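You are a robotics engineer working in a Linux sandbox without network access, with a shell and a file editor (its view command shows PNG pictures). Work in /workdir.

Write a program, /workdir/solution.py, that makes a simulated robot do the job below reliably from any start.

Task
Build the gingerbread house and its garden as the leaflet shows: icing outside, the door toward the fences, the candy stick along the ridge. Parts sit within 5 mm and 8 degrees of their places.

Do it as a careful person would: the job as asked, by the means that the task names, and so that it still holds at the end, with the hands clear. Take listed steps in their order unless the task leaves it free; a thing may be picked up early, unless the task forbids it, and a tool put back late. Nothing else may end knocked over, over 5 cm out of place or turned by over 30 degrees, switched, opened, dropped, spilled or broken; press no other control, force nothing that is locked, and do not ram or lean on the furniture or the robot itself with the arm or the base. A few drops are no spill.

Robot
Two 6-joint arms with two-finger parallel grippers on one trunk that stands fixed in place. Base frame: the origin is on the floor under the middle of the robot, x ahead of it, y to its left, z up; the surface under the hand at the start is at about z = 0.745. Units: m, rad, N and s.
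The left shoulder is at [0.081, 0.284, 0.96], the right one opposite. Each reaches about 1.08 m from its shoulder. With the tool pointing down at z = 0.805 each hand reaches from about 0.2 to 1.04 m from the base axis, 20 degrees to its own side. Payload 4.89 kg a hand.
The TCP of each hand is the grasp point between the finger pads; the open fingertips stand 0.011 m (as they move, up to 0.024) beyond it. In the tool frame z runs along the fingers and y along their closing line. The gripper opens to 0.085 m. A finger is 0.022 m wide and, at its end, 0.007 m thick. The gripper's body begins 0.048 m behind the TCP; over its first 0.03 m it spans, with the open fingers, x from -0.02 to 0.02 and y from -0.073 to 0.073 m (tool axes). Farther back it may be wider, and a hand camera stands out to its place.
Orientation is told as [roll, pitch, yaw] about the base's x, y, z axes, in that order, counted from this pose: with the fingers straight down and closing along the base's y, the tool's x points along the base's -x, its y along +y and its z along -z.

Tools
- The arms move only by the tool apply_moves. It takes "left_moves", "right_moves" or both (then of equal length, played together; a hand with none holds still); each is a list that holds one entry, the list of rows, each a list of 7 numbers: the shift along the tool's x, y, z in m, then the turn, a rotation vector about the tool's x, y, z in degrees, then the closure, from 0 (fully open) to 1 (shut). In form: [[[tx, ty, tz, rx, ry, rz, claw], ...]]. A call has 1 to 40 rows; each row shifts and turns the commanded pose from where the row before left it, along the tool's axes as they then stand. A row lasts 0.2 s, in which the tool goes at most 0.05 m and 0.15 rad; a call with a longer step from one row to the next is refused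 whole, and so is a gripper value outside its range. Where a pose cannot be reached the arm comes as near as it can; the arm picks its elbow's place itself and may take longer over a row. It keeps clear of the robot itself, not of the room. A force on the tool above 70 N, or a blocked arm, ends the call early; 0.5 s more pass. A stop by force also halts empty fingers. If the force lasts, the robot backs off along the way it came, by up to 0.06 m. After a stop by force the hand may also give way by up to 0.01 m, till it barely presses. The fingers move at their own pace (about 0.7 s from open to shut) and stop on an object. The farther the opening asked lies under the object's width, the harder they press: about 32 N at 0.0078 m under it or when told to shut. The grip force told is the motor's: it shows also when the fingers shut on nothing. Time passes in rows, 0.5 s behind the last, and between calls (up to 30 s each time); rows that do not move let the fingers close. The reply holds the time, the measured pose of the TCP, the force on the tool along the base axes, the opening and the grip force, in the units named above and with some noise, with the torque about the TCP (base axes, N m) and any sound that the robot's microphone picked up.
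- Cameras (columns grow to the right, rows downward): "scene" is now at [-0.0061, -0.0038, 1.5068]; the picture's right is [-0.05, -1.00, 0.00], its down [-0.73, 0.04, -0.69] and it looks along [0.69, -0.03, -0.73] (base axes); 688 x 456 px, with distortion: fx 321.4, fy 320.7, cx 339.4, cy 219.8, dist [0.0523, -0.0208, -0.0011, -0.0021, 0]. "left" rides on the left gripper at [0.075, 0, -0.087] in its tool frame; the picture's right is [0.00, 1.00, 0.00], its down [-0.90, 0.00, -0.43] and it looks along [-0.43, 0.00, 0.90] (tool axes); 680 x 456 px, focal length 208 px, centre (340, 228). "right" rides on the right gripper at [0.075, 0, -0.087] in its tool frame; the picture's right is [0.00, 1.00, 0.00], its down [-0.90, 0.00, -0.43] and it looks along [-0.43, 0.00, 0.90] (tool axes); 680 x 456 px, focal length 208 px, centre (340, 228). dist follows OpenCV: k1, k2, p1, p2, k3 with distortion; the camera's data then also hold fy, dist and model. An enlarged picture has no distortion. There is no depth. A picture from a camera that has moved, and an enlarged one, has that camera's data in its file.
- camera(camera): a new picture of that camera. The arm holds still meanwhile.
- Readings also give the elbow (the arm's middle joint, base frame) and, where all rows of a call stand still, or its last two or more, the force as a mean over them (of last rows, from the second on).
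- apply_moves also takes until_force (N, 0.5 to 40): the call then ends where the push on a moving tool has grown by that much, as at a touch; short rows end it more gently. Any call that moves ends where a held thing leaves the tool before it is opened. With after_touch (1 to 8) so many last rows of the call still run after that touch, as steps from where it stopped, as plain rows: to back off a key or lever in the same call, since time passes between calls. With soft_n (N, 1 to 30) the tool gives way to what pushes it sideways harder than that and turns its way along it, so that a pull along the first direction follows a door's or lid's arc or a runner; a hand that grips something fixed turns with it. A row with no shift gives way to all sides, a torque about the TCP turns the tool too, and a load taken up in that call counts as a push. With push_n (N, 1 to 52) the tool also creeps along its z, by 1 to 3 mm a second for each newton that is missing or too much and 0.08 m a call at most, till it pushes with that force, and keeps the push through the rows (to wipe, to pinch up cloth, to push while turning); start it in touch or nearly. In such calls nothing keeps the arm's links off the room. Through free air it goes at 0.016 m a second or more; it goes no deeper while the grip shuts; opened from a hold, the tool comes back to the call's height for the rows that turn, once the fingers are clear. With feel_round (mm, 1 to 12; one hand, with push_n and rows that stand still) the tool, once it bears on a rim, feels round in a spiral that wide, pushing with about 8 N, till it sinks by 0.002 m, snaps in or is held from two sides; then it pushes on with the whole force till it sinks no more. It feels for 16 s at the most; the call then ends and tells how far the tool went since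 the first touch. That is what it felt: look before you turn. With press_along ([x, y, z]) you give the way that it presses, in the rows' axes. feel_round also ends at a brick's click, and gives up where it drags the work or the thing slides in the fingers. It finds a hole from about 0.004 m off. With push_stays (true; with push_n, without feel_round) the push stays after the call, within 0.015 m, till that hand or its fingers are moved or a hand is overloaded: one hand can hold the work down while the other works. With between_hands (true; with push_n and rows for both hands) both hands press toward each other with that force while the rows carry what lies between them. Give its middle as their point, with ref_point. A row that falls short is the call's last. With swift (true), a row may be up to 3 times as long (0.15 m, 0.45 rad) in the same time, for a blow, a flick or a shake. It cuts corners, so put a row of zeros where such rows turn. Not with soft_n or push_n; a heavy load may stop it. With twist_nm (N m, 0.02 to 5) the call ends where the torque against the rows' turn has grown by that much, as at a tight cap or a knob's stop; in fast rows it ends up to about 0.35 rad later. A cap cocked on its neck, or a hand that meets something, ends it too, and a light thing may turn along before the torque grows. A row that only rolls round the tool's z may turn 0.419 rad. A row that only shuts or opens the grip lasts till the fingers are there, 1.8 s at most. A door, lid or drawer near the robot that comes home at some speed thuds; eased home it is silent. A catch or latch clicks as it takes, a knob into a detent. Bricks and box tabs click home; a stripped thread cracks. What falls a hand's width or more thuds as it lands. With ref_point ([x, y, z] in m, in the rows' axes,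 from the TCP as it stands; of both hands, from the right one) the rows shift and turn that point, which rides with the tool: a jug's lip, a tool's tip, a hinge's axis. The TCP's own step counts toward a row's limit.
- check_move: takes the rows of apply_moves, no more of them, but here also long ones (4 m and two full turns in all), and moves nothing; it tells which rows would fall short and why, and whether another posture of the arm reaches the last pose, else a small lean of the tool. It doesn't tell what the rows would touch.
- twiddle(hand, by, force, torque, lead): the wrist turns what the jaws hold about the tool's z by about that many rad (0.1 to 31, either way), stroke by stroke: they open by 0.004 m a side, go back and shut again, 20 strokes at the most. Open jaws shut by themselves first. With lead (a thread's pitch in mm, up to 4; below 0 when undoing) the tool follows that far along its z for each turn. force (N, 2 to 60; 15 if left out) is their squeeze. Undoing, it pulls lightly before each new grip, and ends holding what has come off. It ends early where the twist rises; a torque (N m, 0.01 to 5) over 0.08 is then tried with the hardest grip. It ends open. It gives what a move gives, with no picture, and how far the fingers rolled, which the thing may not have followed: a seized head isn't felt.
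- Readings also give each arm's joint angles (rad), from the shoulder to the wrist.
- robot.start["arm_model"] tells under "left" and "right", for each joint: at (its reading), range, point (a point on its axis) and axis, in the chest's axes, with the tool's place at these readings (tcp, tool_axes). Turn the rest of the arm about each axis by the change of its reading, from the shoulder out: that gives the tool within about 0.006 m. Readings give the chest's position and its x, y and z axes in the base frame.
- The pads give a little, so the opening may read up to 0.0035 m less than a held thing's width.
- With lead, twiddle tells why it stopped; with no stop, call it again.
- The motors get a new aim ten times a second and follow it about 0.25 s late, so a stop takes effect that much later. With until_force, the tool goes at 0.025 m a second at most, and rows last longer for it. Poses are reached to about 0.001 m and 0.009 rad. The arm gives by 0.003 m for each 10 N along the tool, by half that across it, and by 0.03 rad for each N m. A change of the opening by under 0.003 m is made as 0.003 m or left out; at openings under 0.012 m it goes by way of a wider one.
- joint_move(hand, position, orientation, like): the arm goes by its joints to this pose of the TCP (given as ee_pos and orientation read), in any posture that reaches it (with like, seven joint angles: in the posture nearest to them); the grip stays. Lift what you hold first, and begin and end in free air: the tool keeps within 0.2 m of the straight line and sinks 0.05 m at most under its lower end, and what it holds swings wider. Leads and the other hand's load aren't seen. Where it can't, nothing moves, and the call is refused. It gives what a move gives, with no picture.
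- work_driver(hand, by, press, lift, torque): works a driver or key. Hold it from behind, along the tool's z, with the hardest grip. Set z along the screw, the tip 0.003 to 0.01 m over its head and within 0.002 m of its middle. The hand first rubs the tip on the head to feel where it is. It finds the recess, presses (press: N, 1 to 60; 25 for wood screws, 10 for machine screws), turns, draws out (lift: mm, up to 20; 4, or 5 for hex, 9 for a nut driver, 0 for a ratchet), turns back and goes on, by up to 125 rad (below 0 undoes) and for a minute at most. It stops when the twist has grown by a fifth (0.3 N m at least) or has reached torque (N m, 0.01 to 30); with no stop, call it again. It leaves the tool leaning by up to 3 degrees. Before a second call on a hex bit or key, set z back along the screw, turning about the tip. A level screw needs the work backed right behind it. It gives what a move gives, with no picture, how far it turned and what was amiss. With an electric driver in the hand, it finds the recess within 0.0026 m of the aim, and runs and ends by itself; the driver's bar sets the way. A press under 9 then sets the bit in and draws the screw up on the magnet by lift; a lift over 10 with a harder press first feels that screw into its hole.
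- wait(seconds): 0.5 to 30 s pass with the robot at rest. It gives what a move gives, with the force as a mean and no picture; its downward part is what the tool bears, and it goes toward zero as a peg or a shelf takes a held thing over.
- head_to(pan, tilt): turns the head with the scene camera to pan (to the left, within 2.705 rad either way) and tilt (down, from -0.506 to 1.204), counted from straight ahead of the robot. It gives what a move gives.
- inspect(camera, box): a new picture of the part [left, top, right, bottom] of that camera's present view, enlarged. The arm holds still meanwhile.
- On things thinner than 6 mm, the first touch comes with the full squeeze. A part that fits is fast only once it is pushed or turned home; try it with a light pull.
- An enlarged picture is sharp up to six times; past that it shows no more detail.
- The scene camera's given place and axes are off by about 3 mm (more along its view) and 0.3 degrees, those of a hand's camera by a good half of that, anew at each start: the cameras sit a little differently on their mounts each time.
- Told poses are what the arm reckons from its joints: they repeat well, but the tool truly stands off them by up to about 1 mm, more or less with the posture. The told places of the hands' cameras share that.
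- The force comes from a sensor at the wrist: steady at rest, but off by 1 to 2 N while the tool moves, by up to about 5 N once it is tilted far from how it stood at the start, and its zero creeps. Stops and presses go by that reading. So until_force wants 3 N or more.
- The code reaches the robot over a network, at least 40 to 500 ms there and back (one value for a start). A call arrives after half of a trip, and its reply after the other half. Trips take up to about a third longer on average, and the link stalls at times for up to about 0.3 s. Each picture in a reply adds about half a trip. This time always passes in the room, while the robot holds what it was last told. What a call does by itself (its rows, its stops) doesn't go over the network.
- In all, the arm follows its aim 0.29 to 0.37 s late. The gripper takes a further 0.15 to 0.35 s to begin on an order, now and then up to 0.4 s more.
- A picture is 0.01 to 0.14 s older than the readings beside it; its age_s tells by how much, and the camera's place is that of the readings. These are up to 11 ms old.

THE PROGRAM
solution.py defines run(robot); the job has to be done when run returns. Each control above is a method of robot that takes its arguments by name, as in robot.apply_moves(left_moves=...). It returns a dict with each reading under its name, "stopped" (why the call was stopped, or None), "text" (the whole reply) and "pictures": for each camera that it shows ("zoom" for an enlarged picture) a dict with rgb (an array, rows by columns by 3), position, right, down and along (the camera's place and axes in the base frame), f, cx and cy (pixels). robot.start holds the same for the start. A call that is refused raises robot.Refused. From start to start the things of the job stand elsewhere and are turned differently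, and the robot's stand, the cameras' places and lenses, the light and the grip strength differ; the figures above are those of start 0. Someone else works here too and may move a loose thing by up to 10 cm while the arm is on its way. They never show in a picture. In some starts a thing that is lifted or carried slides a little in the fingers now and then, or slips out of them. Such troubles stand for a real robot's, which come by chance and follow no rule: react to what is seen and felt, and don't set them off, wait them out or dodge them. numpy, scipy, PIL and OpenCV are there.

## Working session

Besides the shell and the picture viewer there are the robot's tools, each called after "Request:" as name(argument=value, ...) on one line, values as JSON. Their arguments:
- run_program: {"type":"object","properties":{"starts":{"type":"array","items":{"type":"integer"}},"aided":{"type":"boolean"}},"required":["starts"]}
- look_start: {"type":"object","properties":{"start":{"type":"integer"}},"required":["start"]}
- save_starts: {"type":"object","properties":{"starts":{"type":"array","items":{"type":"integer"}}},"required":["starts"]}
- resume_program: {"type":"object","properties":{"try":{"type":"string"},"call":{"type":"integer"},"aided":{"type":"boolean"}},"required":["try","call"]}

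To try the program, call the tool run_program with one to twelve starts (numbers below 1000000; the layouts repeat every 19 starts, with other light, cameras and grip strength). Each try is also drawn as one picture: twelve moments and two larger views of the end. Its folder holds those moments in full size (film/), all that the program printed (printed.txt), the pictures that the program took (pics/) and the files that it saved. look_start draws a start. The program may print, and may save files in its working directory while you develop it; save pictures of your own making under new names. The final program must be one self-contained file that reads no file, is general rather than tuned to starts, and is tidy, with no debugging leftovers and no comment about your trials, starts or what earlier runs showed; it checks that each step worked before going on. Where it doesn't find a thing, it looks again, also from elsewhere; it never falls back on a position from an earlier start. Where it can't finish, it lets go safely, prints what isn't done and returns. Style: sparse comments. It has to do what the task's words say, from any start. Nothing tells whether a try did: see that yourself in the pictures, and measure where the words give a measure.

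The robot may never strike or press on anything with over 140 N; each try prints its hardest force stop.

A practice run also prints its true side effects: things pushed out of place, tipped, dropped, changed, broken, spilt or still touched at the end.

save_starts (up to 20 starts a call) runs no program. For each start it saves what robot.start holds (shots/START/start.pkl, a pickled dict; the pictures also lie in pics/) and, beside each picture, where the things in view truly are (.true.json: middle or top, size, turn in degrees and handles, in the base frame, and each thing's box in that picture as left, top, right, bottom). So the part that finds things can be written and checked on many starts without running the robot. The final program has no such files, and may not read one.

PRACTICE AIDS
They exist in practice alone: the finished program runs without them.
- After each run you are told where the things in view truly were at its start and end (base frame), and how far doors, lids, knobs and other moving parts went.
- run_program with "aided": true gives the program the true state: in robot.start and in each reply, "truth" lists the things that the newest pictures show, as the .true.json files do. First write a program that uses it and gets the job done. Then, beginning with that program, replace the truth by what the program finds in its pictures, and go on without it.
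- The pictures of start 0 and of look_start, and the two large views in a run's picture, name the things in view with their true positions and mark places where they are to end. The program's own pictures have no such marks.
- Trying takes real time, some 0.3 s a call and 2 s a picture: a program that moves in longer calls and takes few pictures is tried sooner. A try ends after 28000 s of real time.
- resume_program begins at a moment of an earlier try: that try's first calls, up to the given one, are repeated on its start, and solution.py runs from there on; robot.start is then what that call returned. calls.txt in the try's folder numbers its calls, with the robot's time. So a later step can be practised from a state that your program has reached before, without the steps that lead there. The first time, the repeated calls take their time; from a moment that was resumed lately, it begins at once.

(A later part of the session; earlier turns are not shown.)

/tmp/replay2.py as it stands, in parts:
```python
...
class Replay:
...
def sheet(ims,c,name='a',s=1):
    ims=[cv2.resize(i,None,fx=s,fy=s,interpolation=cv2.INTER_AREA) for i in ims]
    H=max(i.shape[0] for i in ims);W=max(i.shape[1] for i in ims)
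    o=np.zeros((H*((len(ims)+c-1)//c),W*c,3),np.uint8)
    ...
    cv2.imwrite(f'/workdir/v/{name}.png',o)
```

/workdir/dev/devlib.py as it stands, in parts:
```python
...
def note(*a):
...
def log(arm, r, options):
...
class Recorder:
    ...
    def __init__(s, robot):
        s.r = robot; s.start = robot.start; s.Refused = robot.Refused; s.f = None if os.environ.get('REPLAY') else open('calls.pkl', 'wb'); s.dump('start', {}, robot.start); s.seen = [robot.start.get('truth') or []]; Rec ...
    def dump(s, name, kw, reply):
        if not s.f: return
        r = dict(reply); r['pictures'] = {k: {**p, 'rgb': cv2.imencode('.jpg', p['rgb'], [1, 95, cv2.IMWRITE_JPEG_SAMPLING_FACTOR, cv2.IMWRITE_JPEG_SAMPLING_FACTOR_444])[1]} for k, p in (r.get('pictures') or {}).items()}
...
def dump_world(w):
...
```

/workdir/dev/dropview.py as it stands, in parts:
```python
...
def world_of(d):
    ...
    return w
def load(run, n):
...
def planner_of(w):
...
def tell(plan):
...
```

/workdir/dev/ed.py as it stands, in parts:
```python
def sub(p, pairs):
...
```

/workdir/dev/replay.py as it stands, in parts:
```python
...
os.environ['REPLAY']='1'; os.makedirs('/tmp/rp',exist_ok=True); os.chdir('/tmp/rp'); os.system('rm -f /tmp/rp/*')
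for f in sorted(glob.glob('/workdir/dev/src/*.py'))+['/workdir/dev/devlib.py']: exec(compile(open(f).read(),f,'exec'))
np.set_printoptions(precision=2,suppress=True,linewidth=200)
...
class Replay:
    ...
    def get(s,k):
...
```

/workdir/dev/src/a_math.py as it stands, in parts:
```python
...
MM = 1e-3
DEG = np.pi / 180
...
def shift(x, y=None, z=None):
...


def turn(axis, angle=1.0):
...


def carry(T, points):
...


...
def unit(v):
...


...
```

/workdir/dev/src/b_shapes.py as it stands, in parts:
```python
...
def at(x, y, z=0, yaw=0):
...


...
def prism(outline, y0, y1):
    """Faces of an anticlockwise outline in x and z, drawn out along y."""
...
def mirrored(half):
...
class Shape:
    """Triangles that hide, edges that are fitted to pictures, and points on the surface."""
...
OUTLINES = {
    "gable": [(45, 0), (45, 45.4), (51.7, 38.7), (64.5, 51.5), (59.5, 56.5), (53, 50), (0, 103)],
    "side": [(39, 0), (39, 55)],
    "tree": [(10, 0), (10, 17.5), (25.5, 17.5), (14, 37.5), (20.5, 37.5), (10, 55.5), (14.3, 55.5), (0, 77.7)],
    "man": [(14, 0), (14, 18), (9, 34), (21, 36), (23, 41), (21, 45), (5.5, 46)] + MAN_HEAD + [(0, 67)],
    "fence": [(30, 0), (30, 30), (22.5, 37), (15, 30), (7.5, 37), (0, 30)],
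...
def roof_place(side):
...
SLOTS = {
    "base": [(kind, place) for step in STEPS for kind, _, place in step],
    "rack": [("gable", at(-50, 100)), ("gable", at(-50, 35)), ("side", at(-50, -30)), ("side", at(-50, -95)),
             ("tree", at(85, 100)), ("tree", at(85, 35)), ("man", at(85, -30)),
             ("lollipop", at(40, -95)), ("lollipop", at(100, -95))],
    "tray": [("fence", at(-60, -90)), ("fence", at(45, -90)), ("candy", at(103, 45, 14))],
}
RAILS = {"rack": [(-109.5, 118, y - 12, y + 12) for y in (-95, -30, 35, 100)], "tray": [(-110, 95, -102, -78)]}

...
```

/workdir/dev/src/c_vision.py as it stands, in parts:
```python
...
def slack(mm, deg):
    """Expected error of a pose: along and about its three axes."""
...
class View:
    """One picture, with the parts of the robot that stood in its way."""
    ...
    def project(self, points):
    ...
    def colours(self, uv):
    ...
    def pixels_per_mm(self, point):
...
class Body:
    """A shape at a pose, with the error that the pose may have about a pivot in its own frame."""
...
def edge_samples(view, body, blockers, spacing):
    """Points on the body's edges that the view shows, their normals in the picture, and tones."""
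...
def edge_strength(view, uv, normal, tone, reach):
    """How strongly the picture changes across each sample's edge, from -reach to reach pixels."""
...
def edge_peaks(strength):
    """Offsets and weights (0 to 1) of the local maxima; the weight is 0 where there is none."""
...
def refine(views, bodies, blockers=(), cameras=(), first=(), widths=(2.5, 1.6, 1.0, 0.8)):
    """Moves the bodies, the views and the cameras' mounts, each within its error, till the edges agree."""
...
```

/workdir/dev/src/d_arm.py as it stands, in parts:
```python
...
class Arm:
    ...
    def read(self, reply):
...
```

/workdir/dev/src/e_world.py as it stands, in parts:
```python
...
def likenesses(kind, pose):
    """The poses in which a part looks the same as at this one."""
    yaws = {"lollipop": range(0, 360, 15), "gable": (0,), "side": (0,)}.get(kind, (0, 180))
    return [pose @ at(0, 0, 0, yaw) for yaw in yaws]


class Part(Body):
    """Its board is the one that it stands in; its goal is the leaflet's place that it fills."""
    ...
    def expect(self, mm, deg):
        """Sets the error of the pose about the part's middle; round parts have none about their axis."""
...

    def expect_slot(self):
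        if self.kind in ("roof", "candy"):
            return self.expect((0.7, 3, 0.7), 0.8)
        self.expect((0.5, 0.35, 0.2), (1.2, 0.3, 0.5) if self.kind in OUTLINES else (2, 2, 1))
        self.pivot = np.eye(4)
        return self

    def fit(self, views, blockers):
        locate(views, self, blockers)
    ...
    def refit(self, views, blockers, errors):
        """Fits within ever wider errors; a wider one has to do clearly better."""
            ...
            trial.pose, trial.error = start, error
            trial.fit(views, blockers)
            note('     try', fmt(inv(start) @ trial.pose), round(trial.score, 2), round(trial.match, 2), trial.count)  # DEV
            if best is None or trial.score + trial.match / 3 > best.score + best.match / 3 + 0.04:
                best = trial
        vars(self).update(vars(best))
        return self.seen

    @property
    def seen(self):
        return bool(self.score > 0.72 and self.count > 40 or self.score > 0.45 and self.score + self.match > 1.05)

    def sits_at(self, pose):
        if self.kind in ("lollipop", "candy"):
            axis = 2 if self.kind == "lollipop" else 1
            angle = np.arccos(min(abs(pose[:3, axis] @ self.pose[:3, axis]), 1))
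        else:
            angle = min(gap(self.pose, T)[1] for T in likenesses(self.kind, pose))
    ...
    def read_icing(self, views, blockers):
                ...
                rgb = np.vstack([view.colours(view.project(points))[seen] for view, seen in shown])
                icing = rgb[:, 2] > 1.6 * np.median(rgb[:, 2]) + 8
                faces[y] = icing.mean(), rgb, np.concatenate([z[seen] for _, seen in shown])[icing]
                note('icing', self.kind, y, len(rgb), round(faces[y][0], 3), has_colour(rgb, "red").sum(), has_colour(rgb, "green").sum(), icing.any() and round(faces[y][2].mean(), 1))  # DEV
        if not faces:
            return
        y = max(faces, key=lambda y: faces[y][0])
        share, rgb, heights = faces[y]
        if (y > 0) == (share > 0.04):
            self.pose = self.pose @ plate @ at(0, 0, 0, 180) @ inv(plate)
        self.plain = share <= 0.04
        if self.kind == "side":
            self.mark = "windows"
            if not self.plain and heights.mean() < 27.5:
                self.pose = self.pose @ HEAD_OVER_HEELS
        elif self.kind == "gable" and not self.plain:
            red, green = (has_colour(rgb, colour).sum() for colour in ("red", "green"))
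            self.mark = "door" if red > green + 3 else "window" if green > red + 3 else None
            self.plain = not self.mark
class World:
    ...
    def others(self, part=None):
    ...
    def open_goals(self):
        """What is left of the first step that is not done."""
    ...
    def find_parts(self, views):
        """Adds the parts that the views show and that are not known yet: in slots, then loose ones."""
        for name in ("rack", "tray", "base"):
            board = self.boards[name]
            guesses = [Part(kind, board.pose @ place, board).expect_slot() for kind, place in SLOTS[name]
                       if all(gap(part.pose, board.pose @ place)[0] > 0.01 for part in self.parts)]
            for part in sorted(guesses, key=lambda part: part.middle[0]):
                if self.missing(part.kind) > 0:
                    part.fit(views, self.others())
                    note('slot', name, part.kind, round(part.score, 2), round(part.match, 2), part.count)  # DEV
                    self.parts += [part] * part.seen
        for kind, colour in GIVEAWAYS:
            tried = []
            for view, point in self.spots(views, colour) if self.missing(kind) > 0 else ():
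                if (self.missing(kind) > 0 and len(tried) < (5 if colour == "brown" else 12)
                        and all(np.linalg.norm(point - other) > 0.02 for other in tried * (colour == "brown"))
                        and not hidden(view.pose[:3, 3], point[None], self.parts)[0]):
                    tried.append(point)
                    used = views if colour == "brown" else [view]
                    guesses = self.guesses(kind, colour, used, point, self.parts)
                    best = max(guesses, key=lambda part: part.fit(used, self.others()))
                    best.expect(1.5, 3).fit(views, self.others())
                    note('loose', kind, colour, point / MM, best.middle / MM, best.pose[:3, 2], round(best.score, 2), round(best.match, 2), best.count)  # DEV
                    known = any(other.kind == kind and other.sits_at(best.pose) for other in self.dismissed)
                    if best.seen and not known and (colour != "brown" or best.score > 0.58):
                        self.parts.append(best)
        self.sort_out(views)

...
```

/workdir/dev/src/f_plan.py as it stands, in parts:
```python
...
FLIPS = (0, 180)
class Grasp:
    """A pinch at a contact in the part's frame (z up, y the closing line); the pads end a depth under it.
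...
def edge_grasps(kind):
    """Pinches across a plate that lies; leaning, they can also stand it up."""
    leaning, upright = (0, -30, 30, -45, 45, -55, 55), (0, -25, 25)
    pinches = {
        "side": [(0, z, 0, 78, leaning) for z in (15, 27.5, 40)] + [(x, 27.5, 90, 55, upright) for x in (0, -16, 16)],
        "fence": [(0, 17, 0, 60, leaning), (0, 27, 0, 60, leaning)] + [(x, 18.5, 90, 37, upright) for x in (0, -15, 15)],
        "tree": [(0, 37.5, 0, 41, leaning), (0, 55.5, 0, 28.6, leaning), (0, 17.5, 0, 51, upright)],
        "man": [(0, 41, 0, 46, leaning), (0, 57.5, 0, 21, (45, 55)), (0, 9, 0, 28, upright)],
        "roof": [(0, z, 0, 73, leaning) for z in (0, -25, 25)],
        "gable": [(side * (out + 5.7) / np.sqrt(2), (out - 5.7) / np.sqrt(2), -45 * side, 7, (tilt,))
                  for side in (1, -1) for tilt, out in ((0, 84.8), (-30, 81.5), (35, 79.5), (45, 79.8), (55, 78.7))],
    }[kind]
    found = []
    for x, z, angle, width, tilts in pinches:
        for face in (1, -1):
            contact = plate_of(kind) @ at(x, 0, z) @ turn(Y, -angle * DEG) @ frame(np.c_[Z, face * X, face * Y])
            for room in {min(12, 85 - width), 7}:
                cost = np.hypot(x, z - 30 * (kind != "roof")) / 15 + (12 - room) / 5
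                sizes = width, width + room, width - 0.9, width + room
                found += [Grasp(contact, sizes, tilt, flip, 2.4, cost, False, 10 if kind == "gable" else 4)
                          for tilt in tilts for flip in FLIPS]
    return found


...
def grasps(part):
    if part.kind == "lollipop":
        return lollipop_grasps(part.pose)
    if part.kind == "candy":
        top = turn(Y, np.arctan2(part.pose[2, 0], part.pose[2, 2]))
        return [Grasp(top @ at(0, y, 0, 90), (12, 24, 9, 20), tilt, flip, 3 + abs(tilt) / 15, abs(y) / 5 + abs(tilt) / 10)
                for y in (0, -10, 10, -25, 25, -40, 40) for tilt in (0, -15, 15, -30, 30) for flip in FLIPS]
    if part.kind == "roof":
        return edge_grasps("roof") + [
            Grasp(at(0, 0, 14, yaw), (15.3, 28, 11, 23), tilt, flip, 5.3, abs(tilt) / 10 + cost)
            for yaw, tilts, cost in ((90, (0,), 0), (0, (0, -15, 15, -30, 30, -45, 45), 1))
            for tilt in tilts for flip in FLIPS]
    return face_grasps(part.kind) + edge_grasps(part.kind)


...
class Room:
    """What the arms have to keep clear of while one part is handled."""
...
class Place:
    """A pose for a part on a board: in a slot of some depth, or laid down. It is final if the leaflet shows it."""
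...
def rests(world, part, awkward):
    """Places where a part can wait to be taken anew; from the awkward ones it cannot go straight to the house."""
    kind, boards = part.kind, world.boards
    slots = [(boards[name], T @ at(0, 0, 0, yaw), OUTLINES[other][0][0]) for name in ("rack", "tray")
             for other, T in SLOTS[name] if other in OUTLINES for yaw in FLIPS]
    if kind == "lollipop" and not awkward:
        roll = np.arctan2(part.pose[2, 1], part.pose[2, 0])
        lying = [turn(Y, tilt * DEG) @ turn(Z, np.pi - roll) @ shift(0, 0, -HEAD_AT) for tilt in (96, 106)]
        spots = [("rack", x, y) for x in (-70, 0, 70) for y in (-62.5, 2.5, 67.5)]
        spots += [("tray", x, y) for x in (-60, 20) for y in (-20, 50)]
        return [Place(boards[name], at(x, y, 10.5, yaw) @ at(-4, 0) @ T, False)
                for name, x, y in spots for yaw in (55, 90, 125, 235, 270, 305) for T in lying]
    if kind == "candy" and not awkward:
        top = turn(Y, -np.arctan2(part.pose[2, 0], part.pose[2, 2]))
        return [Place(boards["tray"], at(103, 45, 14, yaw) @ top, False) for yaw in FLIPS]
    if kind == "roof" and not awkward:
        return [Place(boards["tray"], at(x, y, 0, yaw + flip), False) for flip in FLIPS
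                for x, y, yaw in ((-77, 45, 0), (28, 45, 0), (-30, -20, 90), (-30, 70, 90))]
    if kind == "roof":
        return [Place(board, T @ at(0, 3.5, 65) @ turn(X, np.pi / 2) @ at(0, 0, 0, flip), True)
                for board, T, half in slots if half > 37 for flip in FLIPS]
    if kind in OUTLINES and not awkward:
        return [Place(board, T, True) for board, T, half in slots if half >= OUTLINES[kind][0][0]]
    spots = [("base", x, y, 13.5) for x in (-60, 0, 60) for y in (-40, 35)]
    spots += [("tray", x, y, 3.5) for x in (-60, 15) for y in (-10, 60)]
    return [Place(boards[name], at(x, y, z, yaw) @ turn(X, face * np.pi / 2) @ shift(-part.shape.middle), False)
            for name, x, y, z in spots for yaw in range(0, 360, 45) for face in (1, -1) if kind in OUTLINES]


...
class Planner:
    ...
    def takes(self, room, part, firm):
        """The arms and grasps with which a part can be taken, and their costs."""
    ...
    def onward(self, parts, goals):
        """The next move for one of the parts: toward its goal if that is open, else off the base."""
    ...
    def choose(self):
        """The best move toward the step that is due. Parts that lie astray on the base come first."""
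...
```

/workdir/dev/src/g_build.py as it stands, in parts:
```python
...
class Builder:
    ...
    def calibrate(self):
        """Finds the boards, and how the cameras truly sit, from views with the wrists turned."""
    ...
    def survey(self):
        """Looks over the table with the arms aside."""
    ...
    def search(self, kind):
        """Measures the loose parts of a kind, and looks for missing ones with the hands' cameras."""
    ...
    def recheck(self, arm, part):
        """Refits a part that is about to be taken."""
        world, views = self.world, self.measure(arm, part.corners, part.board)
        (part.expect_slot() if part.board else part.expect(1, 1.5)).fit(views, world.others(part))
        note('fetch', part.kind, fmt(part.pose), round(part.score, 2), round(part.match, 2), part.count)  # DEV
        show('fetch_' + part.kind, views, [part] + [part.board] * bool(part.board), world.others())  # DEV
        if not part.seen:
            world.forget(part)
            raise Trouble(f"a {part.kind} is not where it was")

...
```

View /workdir/v/a.png

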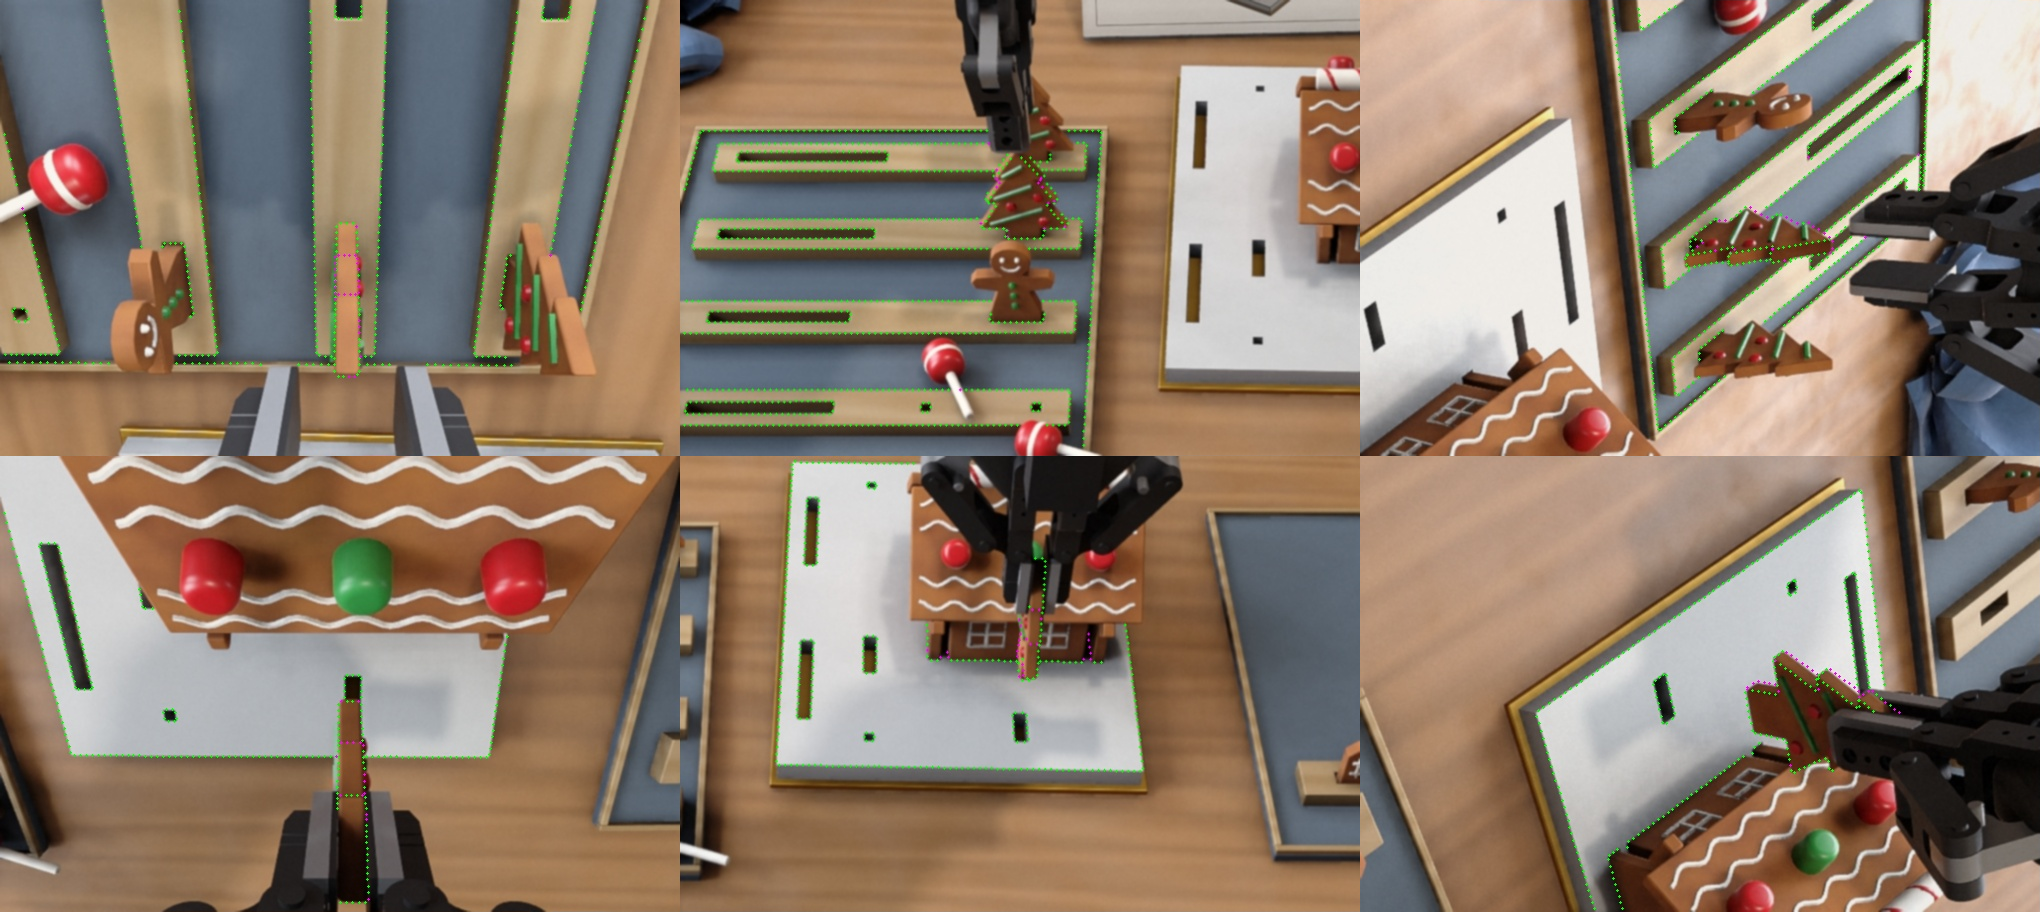

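```bash
cd /workdir; cat dev/t32.py; cat > dev/t35.py <<'E'
exec(open('/workdir/dev/dropview.py').read())
def state(run,n):
    f=[f for f in sorted(glob.glob(f'/workdir/runs/{run}/w*.pkl')) if int(f[-7:-4])<=n][-1]
    return world_of(pickle.load(open(f,'rb')))
class Cam:
    pose=np.eye(4); cast=np.ones(3,np.float32)
def view_at(R,k):
    r=R.get(k); return View(r['pictures']['zoom'],Cam)
R=Replay('024_start9'); w=state('024_start9',100)
trees=[p for p in w.parts if p.kind=='tree']
best=[]
for k in range(1,300):
    if R.L[k][0]=='inspect' and R.L[k][1]['camera']!='scene':
        p=R.L[k][2]['pictures']['zoom']; eye=np.array(p['position'])
        for t in trees:
            d=eye-t.middle; c=abs(unit(d)@t.pose[:3,1]); q=-d@np.array([p['right'],p['down'],p['along']]).T
            uv=q[:2]/q[2]*p['f']+(p['cx'],p['cy'])
            if q[2]>0 and 60<uv[0]<620 and 60<uv[1]<400: best.append((c*p['f']/np.linalg.norm(d)/1000,k,t))
best.sort(key=lambda b:-b[0]); ims=[]
for s,k,t in best[:6]:
    v=view_at(R,k); b=Part('tree',t.pose).expect(2,1.5); b.fit([v],[]); print(k,round(s,2),b.score,b.match)
    y=3.5*np.sign((v.pose[:3,3]-b.middle)@b.pose[:3,1])
    z,x=np.mgrid[85:-2:-0.2,-32:32:0.2]
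    im=v.colours(v.project(carry(b.pose,np.dstack([x,x*0+y,z])*MM)))[:,:,::-1].clip(0,255).astype(np.uint8).copy()
    o=np.array(mirrored(OUTLINES['tree'])); cv2.polylines(im,[np.c_[(o[:,0]+32)*5,(85-o[:,1])*5].round().astype(np.int32)],True,(255,255,0),1)
    ims.append(im)
sheet(ims,6)
E
python3 dev/t35.py
```

```text
exec(open('/workdir/dev/dropview.py').read())
r = Replay('025_start17'); b = Builder(r); b.calibrate(); b.survey(); w = b.world
d = pickle.load(open('/workdir/runs/025_start17/w225.pkl', 'rb')); w2 = world_of(d); B = w2.boards['base']
for arm in b.arms: arm.read(r.get(238))
r.k = 238; arm = b.arms[1]; views = [b.cameras[arm].look(B.corners)] + b.watch(B.corners, arm)
blockers = w2.parts[:0] + [p for p in w2.parts if p.kind in ('gable', 'side')]
v = views[2]; Recorder.n = 1; show('a', [v], [B], blockers)
for mm in (1.5, 3):
    t = locate([v], Body(B.shape, B.pose, slack((mm, mm, 0.7), (0.05, 0.05, 0.2))), blockers); print(fmt(inv(B.pose) @ t.pose), t.score, t.count)
    Recorder.n += 1; show('a', [v], [t], blockers)
sheet([cv2.imread('s%03d_a.jpg' % k)[:, :680] for k in (1, 2)], 2)
print([l for l in open('log.txt') if l.startswith(('calib [7', '  board'))])Traceback (most recent call last):
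  File "/workdir/dev/t35.py", line 9, in <module>
    R=Replay('024_start9'); w=state('024_start9',100)
                              ~~~~~^^^^^^^^^^^^^^^^^^
  File "/workdir/dev/t35.py", line 3, in state
    f=[f for f in sorted(glob.glob(f'/workdir/runs/{run}/w*.pkl')) if int(f[-7:-4])<=n][-1]
      ~~~~~~~~~~~~~~~~~~~~~~~~~~~~~~~~~~~~~~~~~~~~~~~~~~~~~~~~~~~~~~~~~~~~~~~~~~~~~~~~~^^^^
IndexError: list index out of range
```

View /workdir/v/a.png

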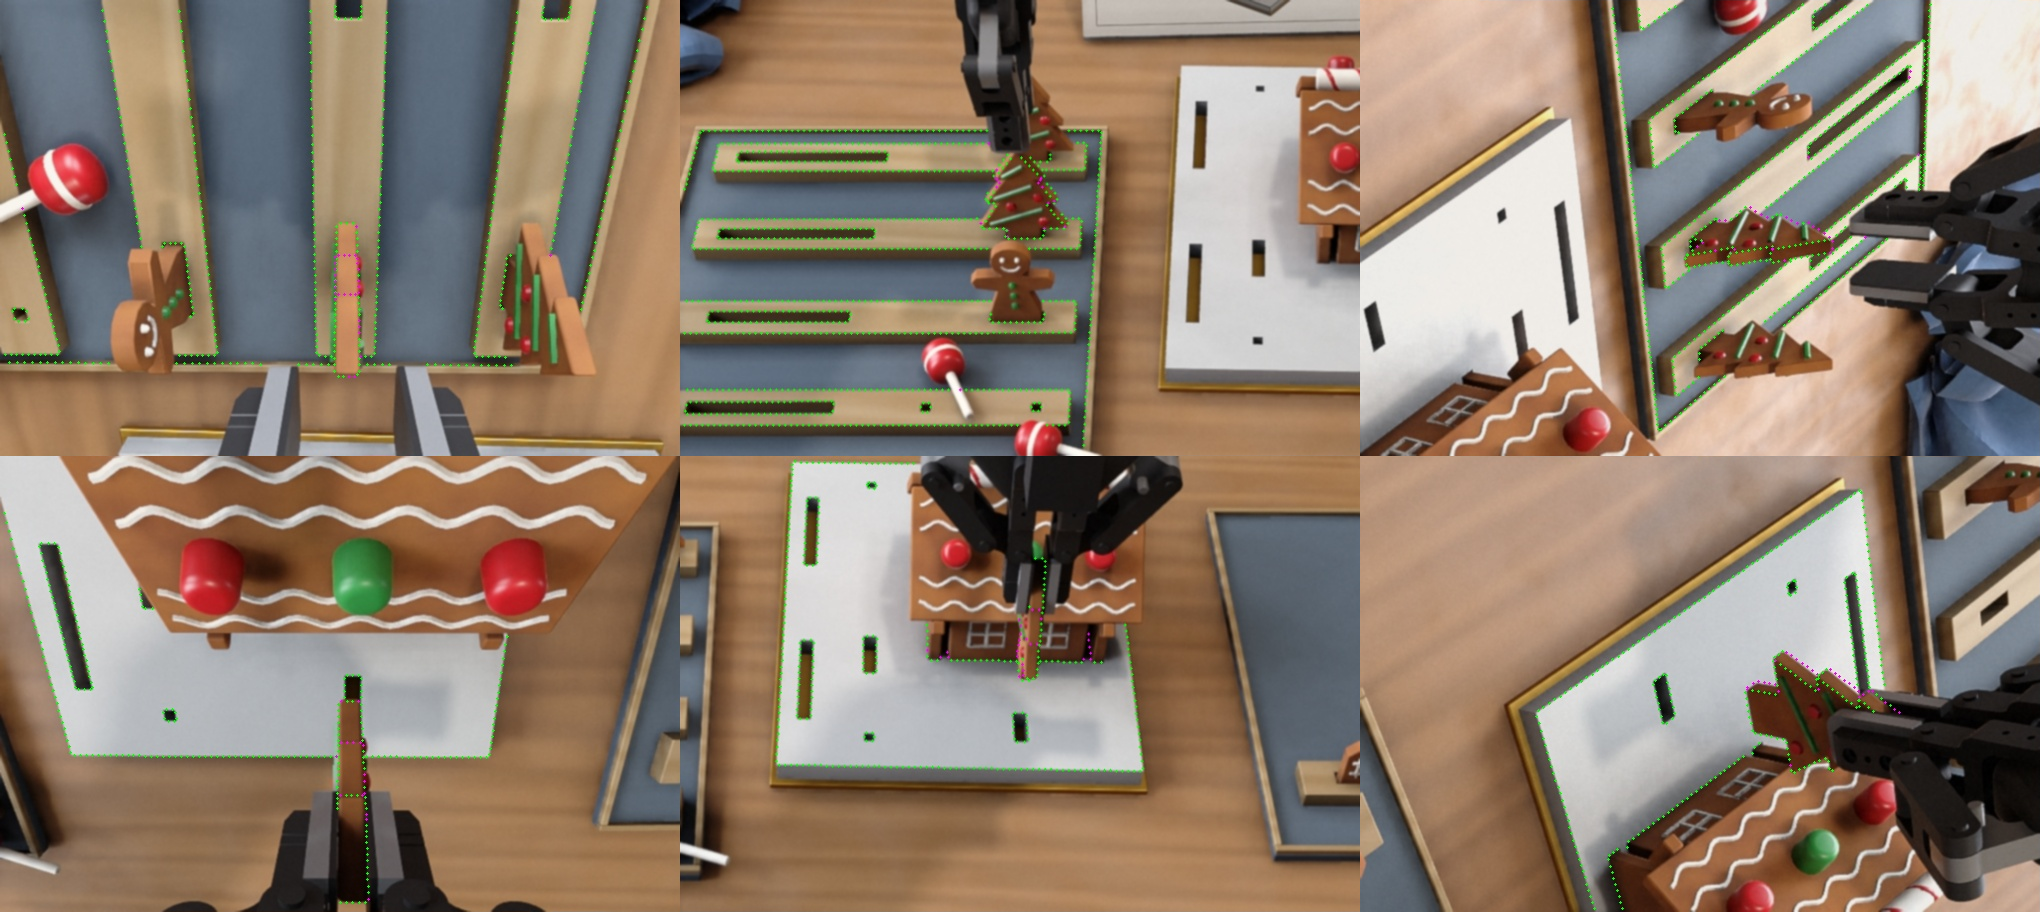

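```bash
cd /workdir; sed -i "s/024_start9/026_start17/g; s/range(1,300)/range(1,450)/" dev/t35.py; python3 dev/t35.py && echo ok
```

```text
433 0.93 0.25517241379310346 0.02112676056338028
397 0.92 0.7092198581560284 0.8384074941451991
429 0.75 0.22962962962962963 0.0
393 0.72 0.6268656716417911 0.987012987012987
181 0.67 0.7583333333333333 0.6821345707656613
152 0.67 0.7333333333333333 0.6682134570765661
ok
```

View /workdir/v/a.png

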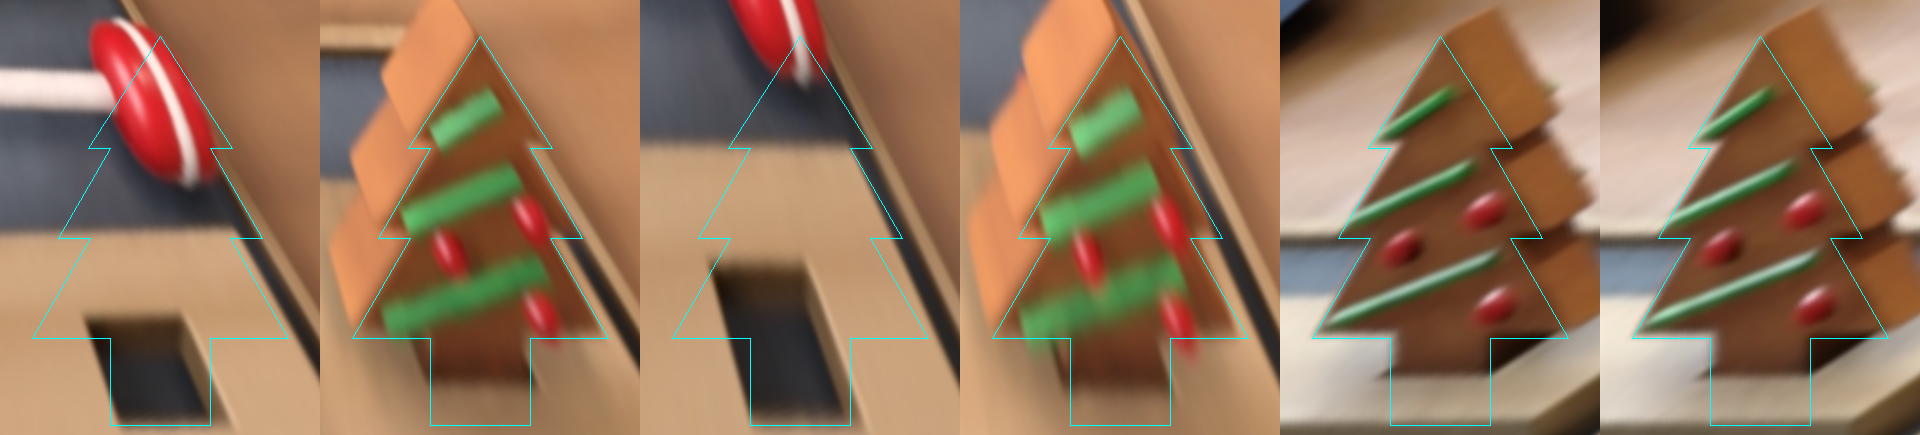

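```bash
cd /workdir; cat > dev/t36.py <<'E'
exec(open('/workdir/dev/dropview.py').read())
import json
def state(run,n):
    f=sorted(glob.glob(f'/workdir/runs/{run}/w*.pkl'))[0]
    return world_of(pickle.load(open(f,'rb')))
class Cam:
    pose=np.eye(4); cast=np.ones(3,np.float32)
kind=sys.argv[1]; data=[]
for run,top in (('026_start17',400),('026_start14',75),('026_start13',66),('026_start16',70)):
    R=Replay(run); w=state(run,100); best=[]
    for k in range(1,min(top,len(R.L))):
        if R.L[k][0]=='inspect':
            p=R.L[k][2]['pictures']['zoom']; eye=np.array(p['position'])
            for t in [p for p in w.parts if p.kind==kind]:
                d=eye-t.middle; c=abs(unit(d)@t.pose[:3,1]); q=-d@np.array([p['right'],p['down'],p['along']]).T
                uv=q[:2]/q[2]*p['f']+(p['cx'],p['cy'])
                if q[2]>0 and 60<uv[0]<620 and 60<uv[1]<400: best.append((np.sqrt(c)*p['f']/np.linalg.norm(d)/1000,k,t))
    best.sort(key=lambda b:-b[0]); n=0
    for s,k,t in best[:25]:
        v=View(R.get(k)['pictures']['zoom'],Cam); b=Part(kind,t.pose).expect(2,1.0); bl=w.others(t); b.fit([v],bl)
        if b.score>0.6 and b.match>0.6 and b.count>50 and n<6: n+=1; data.append((v,b.pose,bl)); print(run,k,round(s,2),round(b.score,2),b.count,end='; ')
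def make(p):
    if kind=='tree': return [(p[0],0),(p[0],p[1]),(p[2],p[1]),(p[3],p[4]),(p[5],p[4]),(p[6],p[7]),(p[8],p[7]),(0,p[9])]
    if kind=='fence': return [(30,0),(30,p[0]),(22.5,p[1]),(15,p[2]),(7.5,p[1]),(0,p[2])]
p=np.array({'tree':[10,17.5,25.5,14,37.5,20.5,10,55.5,14.3,77.7],'fence':[30,37,30.]}[kind])
def value(p,refit=False):
    sh=Shape([(prism(mirrored(make(p)),-3.5,3.5),'brown')],fillet=0.5*MM); tot=[];sc=[]
    for i,(v,T,bl) in enumerate(data):
        b=Body(sh,T,slack(1,0.3),shift(sh.middle))
        if refit:
            v.error=slack(0,0); refine([v],[b],bl,widths=(1.3,0.8)); data[i]=(v,b.pose,bl); sc.append(b.score)
        _,uv,n,t=edge_samples(v,b,[b,*bl],2); off,wt=edge_peaks(edge_strength(v,uv,n,t,5))
        tot.append((wt*np.exp(-0.5*(off/(0.5*v.pixels_per_mm(b.middle)+0.3))**2)).max(1).mean())
    if refit: print('\nscore',np.mean(sc).round(3),np.mean(tot).round(4),p)
    return np.mean(tot)
for step in (0.8,0.8,0.5,0.5,0.3,0.3):
    cur=value(p,True)
    for i in range(len(p)):
        for sgn in (1,-1):
            q=p.copy(); q[i]+=sgn*step; val=value(q)
            if val>cur: p,cur=q,val; break
value(p,True)
E
python3 dev/t36.py tree; python3 - <<'E'
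import json,glob
d=json.load(open(glob.glob('/workdir/shots/*/pics/*scene*.true.json')[0]))
for t in (d['things'] if isinstance(d,dict) else d): print(t['name'],t.get('size'))
E
```

```text
026_start17 397 1.58 0.77 126; 026_start17 393 1.38 0.69 120; 026_start17 63 1.29 0.73 92; 026_start17 97 1.29 0.75 92; 026_start17 101 1.29 0.75 92; 026_start17 394 1.29 0.75 92; 026_start14 61 1.73 0.67 116; 026_start14 65 1.73 0.71 116; 026_start14 61 1.69 0.71 112; 026_start14 65 1.69 0.71 112; 026_start14 62 1.41 0.84 112; 026_start14 32 1.41 0.68 100; 026_start13 31 1.68 0.72 110; 026_start13 61 1.68 0.75 110; 026_start13 35 1.68 0.7 110; 026_start13 65 1.68 0.71 110; 026_start13 31 1.64 0.8 107; 026_start13 61 1.64 0.79 107; 026_start16 31 1.4 0.76 92; 026_start16 35 1.4 0.73 93; 026_start16 31 1.37 0.74 80; 026_start16 35 1.37 0.71 80; 026_start16 36 0.91 0.75 111; 026_start16 32 0.91 0.73 111; 
score 0.742 0.4859 [10.  17.5 25.5 14.  37.5 20.5 10.  55.5 14.3 77.7]

score 0.766 0.5076 [ 9.2 17.5 25.5 14.  37.5 20.5  9.2 54.7 14.3 77.7]

score 0.798 0.5194 [ 9.2 17.5 25.5 13.2 37.5 20.5  9.2 54.7 13.5 77.7]

score 0.801 0.521 [ 9.2 17.5 25.5 13.2 37.5 20.5  9.2 55.2 13.5 77.7]

score 0.793 0.523 [ 9.2 17.5 25.5 13.7 37.5 20.   9.2 55.2 13.5 77.7]

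score 0.796 0.5254 [ 9.2 17.5 25.5 13.4 37.5 20.3  8.9 55.2 13.5 77.7]

score 0.802 0.5252 [ 9.2 17.5 25.5 13.4 37.5 20.3  8.9 55.2 13.5 77.4]
slotted house base [0.26, 0.21, 0.016]
door gable [0.129, 0.007, 0.103]
window gable [0.129, 0.007, 0.103]
gingerbread side [0.078, 0.007, 0.055]
gingerbread side [0.078, 0.007, 0.055]
gingerbread tree [0.05, 0.007, 0.078]
gingerbread tree [0.05, 0.007, 0.078]
red lollipop [0.021, 0.021, 0.058]
red lollipop [0.021, 0.021, 0.058]
gingerbread man [0.046, 0.007, 0.067]
gingerbread fence [0.06, 0.007, 0.037]
gingerbread fence [0.06, 0.007, 0.037]
gingerbread roof [0.073, 0.13, 0.021]
gingerbread roof [0.073, 0.13, 0.021]
candy stick [0.012, 0.11, 0.012]
gable board [0.26, 0.27, 0.016]
```

```bash
cd /workdir; cp -r dev/src dev/src_026; python3 - <<'E'
exec(open('/workdir/dev/ed.py').read())
sub('b_shapes.py',[('[(10, 0), (10, 17.5), (25.5, 17.5), (14, 37.5), (20.5, 37.5), (10, 55.5), (14.3, 55.5), (0, 77.7)]',
 '[(10, 0), (9.5, 17.6), (25.3, 17.6), (13.4, 37.6), (20.2, 37.6), (8.8, 55.3), (13.6, 55.3), (0, 77.6)]'),
 ('RAILS = {', 'LEDGES = [("candy", roof_place(side) @ at(-13.7, 0, 13)) for side in (1, -1)]\nRAILS = {')])
sub('f_plan.py',[('[(0, 37.5, 0, 41, leaning), (0, 55.5, 0, 28.6, leaning), (0, 17.5, 0, 51, upright)]','[(0, 38, 0, 40, leaning), (0, 56, 0, 27.5, leaning), (0, 18, 0, 50, upright)]'),
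('''        top = turn(Y, np.arctan2(part.pose[2, 0], part.pose[2, 2]))
        return [Grasp(top @ at(0, y, 0, 90), (12, 24, 9, 20), tilt, flip, 3 + abs(tilt) / 15, abs(y) / 5 + abs(tilt) / 10)
                for y in (0, -10, 10, -25, 25, -40, 40) for tilt in (0, -15, 15, -30, 30) for flip in FLIPS]
''','''        ways = [(y, 0, 0) for y in range(-32, 33, 2)]
        ways += [(y, tilt, roll) for y in (0, -10, 10, -25, 25, -40, 40)
                 for tilt in (0, -15, 15, -30, 30) for roll in (0, -25, 25)]
        return [Grasp(turn(Y, roll * DEG) @ at(0, y, 0, 90), (12, approach, 9, 20), tilt, flip,
                      3 + abs(tilt) / 15 - abs(roll) / 15, abs(y) / 5 + (abs(tilt) + abs(roll) + 24 - approach) / 10)
                for y, tilt, roll in ways for approach in (24, 18) for flip in FLIPS]
'''),
('''        top = turn(Y, -np.arctan2(part.pose[2, 0], part.pose[2, 2]))
        return [Place(boards["tray"], at(103, 45, 14, yaw) @ top, False) for yaw in FLIPS]
''','''        return [Place(boards["tray"], T, False) for T in likenesses(kind, at(103, 45, 14))]
''')])
sub('e_world.py',[('''    return [pose @ at(0, 0, 0, yaw) for yaw in yaws]
''','''    rolls = (0, -25, 25) if kind == "candy" else (0,)
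    return [pose @ at(0, 0, 0, yaw) @ turn(Y, roll * DEG) for yaw in yaws for roll in rolls]
'''),
('''    def expect_slot(self):
        if self.kind in ("roof", "candy"):
            return self.expect((0.7, 3, 0.7), 0.8)
        self.expect((0.5, 0.35, 0.2), (1.2, 0.3, 0.5) if self.kind in OUTLINES else (2, 2, 1))
        self.pivot = np.eye(4)
        return self

''',''),
('''    @property
    def seen(self):''','''    def fit_slot(self, views, blockers):
        """Fits a part that sits in its slot, or has been knocked askew in it."""
        if self.kind in ("roof", "candy"):
            errors = [((0.7, 3, 0.7), 0.8), ((1.5, 9, 1.2), 2)]
        elif self.kind == "lollipop":
            errors = [((0.5, 0.35, 0.2), 2)]
        else:
            errors = [((0.5, 0.35, 0.2), (1.2, 0.3, 0.5)), ((0.8, 0.7, 0.4), (6, 2, 1.5))]
        errors = [self.expect(*error).error for error in errors]
        if self.kind not in ("roof", "candy"):
            self.pivot = shift(0, 0, 0.005)
        return self.refit(views, blockers, errors)

    @property
    def seen(self):'''),
('''            guesses = [Part(kind, board.pose @ place, board).expect_slot() for kind, place in SLOTS[name]
''','''            guesses = [Part(kind, board.pose @ place, board) for kind, place in SLOTS[name] + LEDGES * (name == "base")
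'''),
('''                    part.fit(views, self.others())
                    note('slot',''','''                    part.fit_slot(views, self.others())
                    note('slot','''),
('(share > 0.04)','(share > 0.1)'),('share <= 0.04','share <= 0.1')])
sub('g_build.py',[('''        (part.expect_slot() if part.board else part.expect(1, 1.5)).fit(views, world.others(part))
''','''        (part.fit_slot if part.board else part.expect(1, 1.5).fit)(views, world.others(part))
''')])
s=open('/workdir/dev/devlib.py').read()
s=s.replace("s.r = robot; s.start = robot.start;","s.r = robot; s.start = robot.start\n        if 'left' not in (s.start.get('pictures') or {}): s.start = robot.camera(camera='left'); s.start['pictures'].update(robot.camera(camera='right')['pictures'])\n        pass;").replace("s.dump('start', {}, robot.start)","s.dump('start', {}, s.start)")
open('/workdir/dev/devlib.py','w').write(s)
E
grep -n "expect_slot" dev/src/*; cat > dev/t37.py <<'E'
exec(open('/workdir/dev/dropview.py').read())
# replay of calibration, then a survey at a later call
run,k=sys.argv[1],int(sys.argv[2])
r=Replay(run); b=Builder(r); b.calibrate(); b.survey()
for k in map(int,sys.argv[2:]):
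    while r.L[k-1][0]=='inspect': k-=1
    for arm in b.arms: arm.read(r.get(k-1))
    r.k=k-1; b.park=lambda arms:0; open('log.txt','w'); t=time.time(); b.survey(); print(time.time()-t); print(''.join(l for l in open('log.txt') if l.startswith(('slot','loose','SURV'))))
    print([(p.kind,(p.middle/MM).round().tolist(),round(np.arccos(p.pose[2,2])/DEG)) for p in b.world.parts if not p.goal])
E
ls runs/026_start16 | grep survey | tr '\n' ' '; ls runs/026_start13 | grep survey | tr '\n' ' '; python3 dev/t37.py 026_start13 85
```

```text
s028_survey.jpg s096_survey.jpg s288_survey.jpg s475_survey.jpg s568_survey.jpg s626_survey.jpg s708_survey.jpg s739_survey.jpg s791_survey.jpg s855_survey.jpg s028_survey.jpg s085_survey.jpg s116_survey.jpg s128_survey.jpg 8.245314121246338
slot rack gable 0.11 0.43 192
slot rack tree 0.77 0.8 265
slot rack gable 0.12 0.0 199
slot rack tree 0.72 0.67 188
slot base gable 0.86 0.9 265
slot base gable 0.14 0.0 273
loose gable brown [444.16 -425.86 755. ] [417.56 -415.36 782.41] [0.69 0.01 -0.72] 0.51 0.89 39
loose gable brown [695.64 206.12 761. ] [685.34 200.55 763.88] [-0.89 -0.45 0.01] 0.81 0.94 320
SURVEY missing {} placed 1

[('side', [545.0, 245.0, 779.0], 0), ('side', [610.0, 252.0, 779.0], 0), ('man', [624.0, 118.0, 785.0], 0), ('fence', [542.0, -346.0, 769.0], 0), ('fence', [551.0, -451.0, 770.0], 0), ('candy', [690.0, -496.0, 765.0], 0), ('roof', [675.0, -316.0, 761.0], 1), ('roof', [684.0, -420.0, 762.0], 1), ('lollipop', [538.0, 19.0, 757.0], 95), ('lollipop', [663.0, 89.0, 763.0], 90), ('tree', [685.0, 124.0, 789.0], 8), ('tree', [759.0, 131.0, 789.0], 8), ('gable', [685.0, 201.0, 764.0], 89)]
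```

```bash
cd /workdir; cat >> dev/t37.py <<'E'
pickle.dump(dump_world(b.world),open('/tmp/w.pkl','wb'))
E
python3 dev/t37.py 026_start13 85 >/dev/null; cat > dev/t38.py <<'E'
exec(open('/workdir/dev/dropview.py').read())
w=world_of(pickle.load(open(sys.argv[1],'rb'))); P=planner_of(w); g=[p for p in w.parts if p.kind==sys.argv[2] and not p.goal][0]; g.mark=g.mark or 'window'
t=time.time(); print(tell(P.choose()),time.time()-t)
for drop in [None]+[p for p in w.parts if p is not g and np.linalg.norm(p.middle-g.middle)<0.13]:
    if drop: w.parts.remove(drop)
    room=Room(w,g); tk=P.takes(room,g,False); print(drop and (drop.kind,drop.middle),len(tk),[(a.name,round(c,1),round(np.arccos(-(g.pose@gr.tool)[2,2])/DEG)) for a,gr,c in tk][:12], tell(P.onward([g],w.open_goals())))
    if drop: w.parts.append(drop)
E
python3 dev/t38.py /tmp/w.pkl gable
```

```text
None 8.255097150802612
None 2 [('left', np.float64(8.0), 31), ('left', np.float64(8.0), 31)] None
('lollipop', array([0.66, 0.09, 0.76])) 2 [('left', np.float64(8.0), 31), ('left', np.float64(8.0), 31)] None
('tree', array([0.68, 0.12, 0.79])) 24 [('left', np.float64(7.3), 31), ('left', np.float64(7.3), 31), ('left', np.float64(8.0), 31), ('left', np.float64(8.0), 31), ('left', np.float64(7.4), 34), ('right', np.float64(7.4), 34), ('left', np.float64(7.4), 34), ('right', np.float64(7.4), 34), ('left', np.float64(8.4), 34), ('right', np.float64(8.4), 34), ('left', np.float64(8.4), 34), ('right', np.float64(8.4), 34)] gable left 13.0 [  67.08   22.53   59.02  -90.   -127.28   90.  ] 0.007 0.019 rest [-50. 100.   0.   0.   0. 180.] [44, 60]
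('side', array([0.61, 0.25, 0.78])) 10 [('left', np.float64(8.0), 31), ('left', np.float64(8.0), 31), ('left', np.float64(7.4), 35), ('right', np.float64(7.4), 35), ('left', np.float64(7.4), 35), ('right', np.float64(7.4), 35), ('left', np.float64(8.1), 35), ('right', np.float64(8.1), 35), ('left', np.float64(8.1), 35), ('right', np.float64(8.1), 35)] None
('tree', array([0.76, 0.13, 0.79])) 2 [('left', np.float64(8.0), 31), ('left', np.float64(8.0), 31)] None
('man', array([0.62, 0.12, 0.78])) 2 [('left', np.float64(8.0), 31), ('left', np.float64(8.0), 31)] None
```

```bash
cd /workdir; cat > dev/grips.py <<'E'
import re,sys,glob
for r in sorted(sum((glob.glob(f'/workdir/runs/{a}*') for a in sys.argv[1:]),[])):
    kind=None;seq=[];out=[]
    for l in open(r+'/log.txt'):
        if l.startswith('fetch'): kind=l.split()[1]; seq=[]
        m=re.search(r'w ([\d.]+) g ([\d.]+)\s*$',l)
        if m and kind: seq.append((float(m[1]),float(m[2])))
        if l.startswith('hold') and kind:
            if kind in('gable','side','tree','man','fence'):
                s=' '.join(f'{w}/{g}' for w,g in seq if not (w>10 and w<12))
                out.append(f'{kind}:{s}' if seq[-1][1]>6 else f'{kind[0]}{len(seq)//2}:{seq[-1][1]}')
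            kind=None
    print(r[14:],' | '.join(out))
E
python3 dev/grips.py 021 022 024 025 026
```

```text
021_start0 g1:1.8 | g1:3.7 | s2:2.5 | s2:2.3 | t2:2.9 | t1:2.5 | m1:5.2
021_start3 g2:3.7 | g2:2.7 | s2:3.1 | s2:3.0 | t2:2.9 | t1:4.0 | m2:3.0
021_start4 g1:3.9 | g2:3.4 | s2:3.2 | s2:2.5 | t2:3.0 | t1:4.3 | m2:2.9 | f1:4.1 | f1:3.3
021_start5 g2:2.2 | g3:1.8 | s3:2.7 | s3:2.4 | t2:2.5 | t1:3.1 | m2:2.3
022_start1 g2:1.9 | g1:1.9 | s3:2.1 | s2:1.8 | t4:1.9 | t1:2.3 | m2:1.8
022_start10 g1:2.4 | g3:2.7 | side:7.7/0.1 6.1/19.7 | s1:2.3 | t1:4.3 | t2:2.7 | m1:3.8 | f2:3.0 | f1:2.1
022_start6 g1:1.9 | g1:1.9 | s1:4.5 | side:7.7/1.7 5.5/25.3
022_start7 g1:2.0 | g2:2.4 | s2:2.8 | s1:5.1 | t2:3.5 | t1:4.3 | m2:3.4
022_start8 g2:2.9 | g2:2.4 | s3:3.2 | s2:2.7 | t2:2.3 | t1:4.0 | m2:2.0 | f1:3.1 | f1:2.4
022_start9 g1:2.1 | g2:2.1 | s2:2.1 | s2:3.3 | t2:2.3 | t1:2.8
024_start6 g1:2.0 | g1:1.8 | s1:4.7 | s1:3.9 | t1:3.4 | t1:3.4 | m1:3.2
024_start9 g1:2.5 | g2:1.8 | s2:2.0 | s2:3.4 | t2:2.7 | t1:2.5 | m2:2.7 | f1:2.9 | f2:2.9
025_start13 g2:3.2 | g1:1.8
025_start14 g1:3.9 | g1:2.0
025_start16 gable:7.6/0.0 7.2/0.4 6.4/15.8 | g2:2.2
025_start17 g2:1.8 | g1:1.8 | s2:1.9 | side:7.7/0.0 6.5/15.9
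026_start13 g1:2.4 | g2:2.2
026_start14 g1:3.4 | g1:1.9 | gable:7.6/0.9 6.9/27.6
026_start16 g4:2.0 | g3:2.4 | gable:7.6/0.2 7.6/2.3 7.2/15.7 | g2:2.3 | s2:2.5 | side:7.6/0.0 6.4/15.3 | s2:1.9 | side:7.6/0.0 6.8/14.2 | t1:2.2
026_start17 g2:2.4 | g1:2.0 | s2:2.5 | s3:2.3 | tree:7.7/0.0 6.8/16.3 | t1:2.4 | m1:3.3 | f2:2.5 | f2:1.9
```

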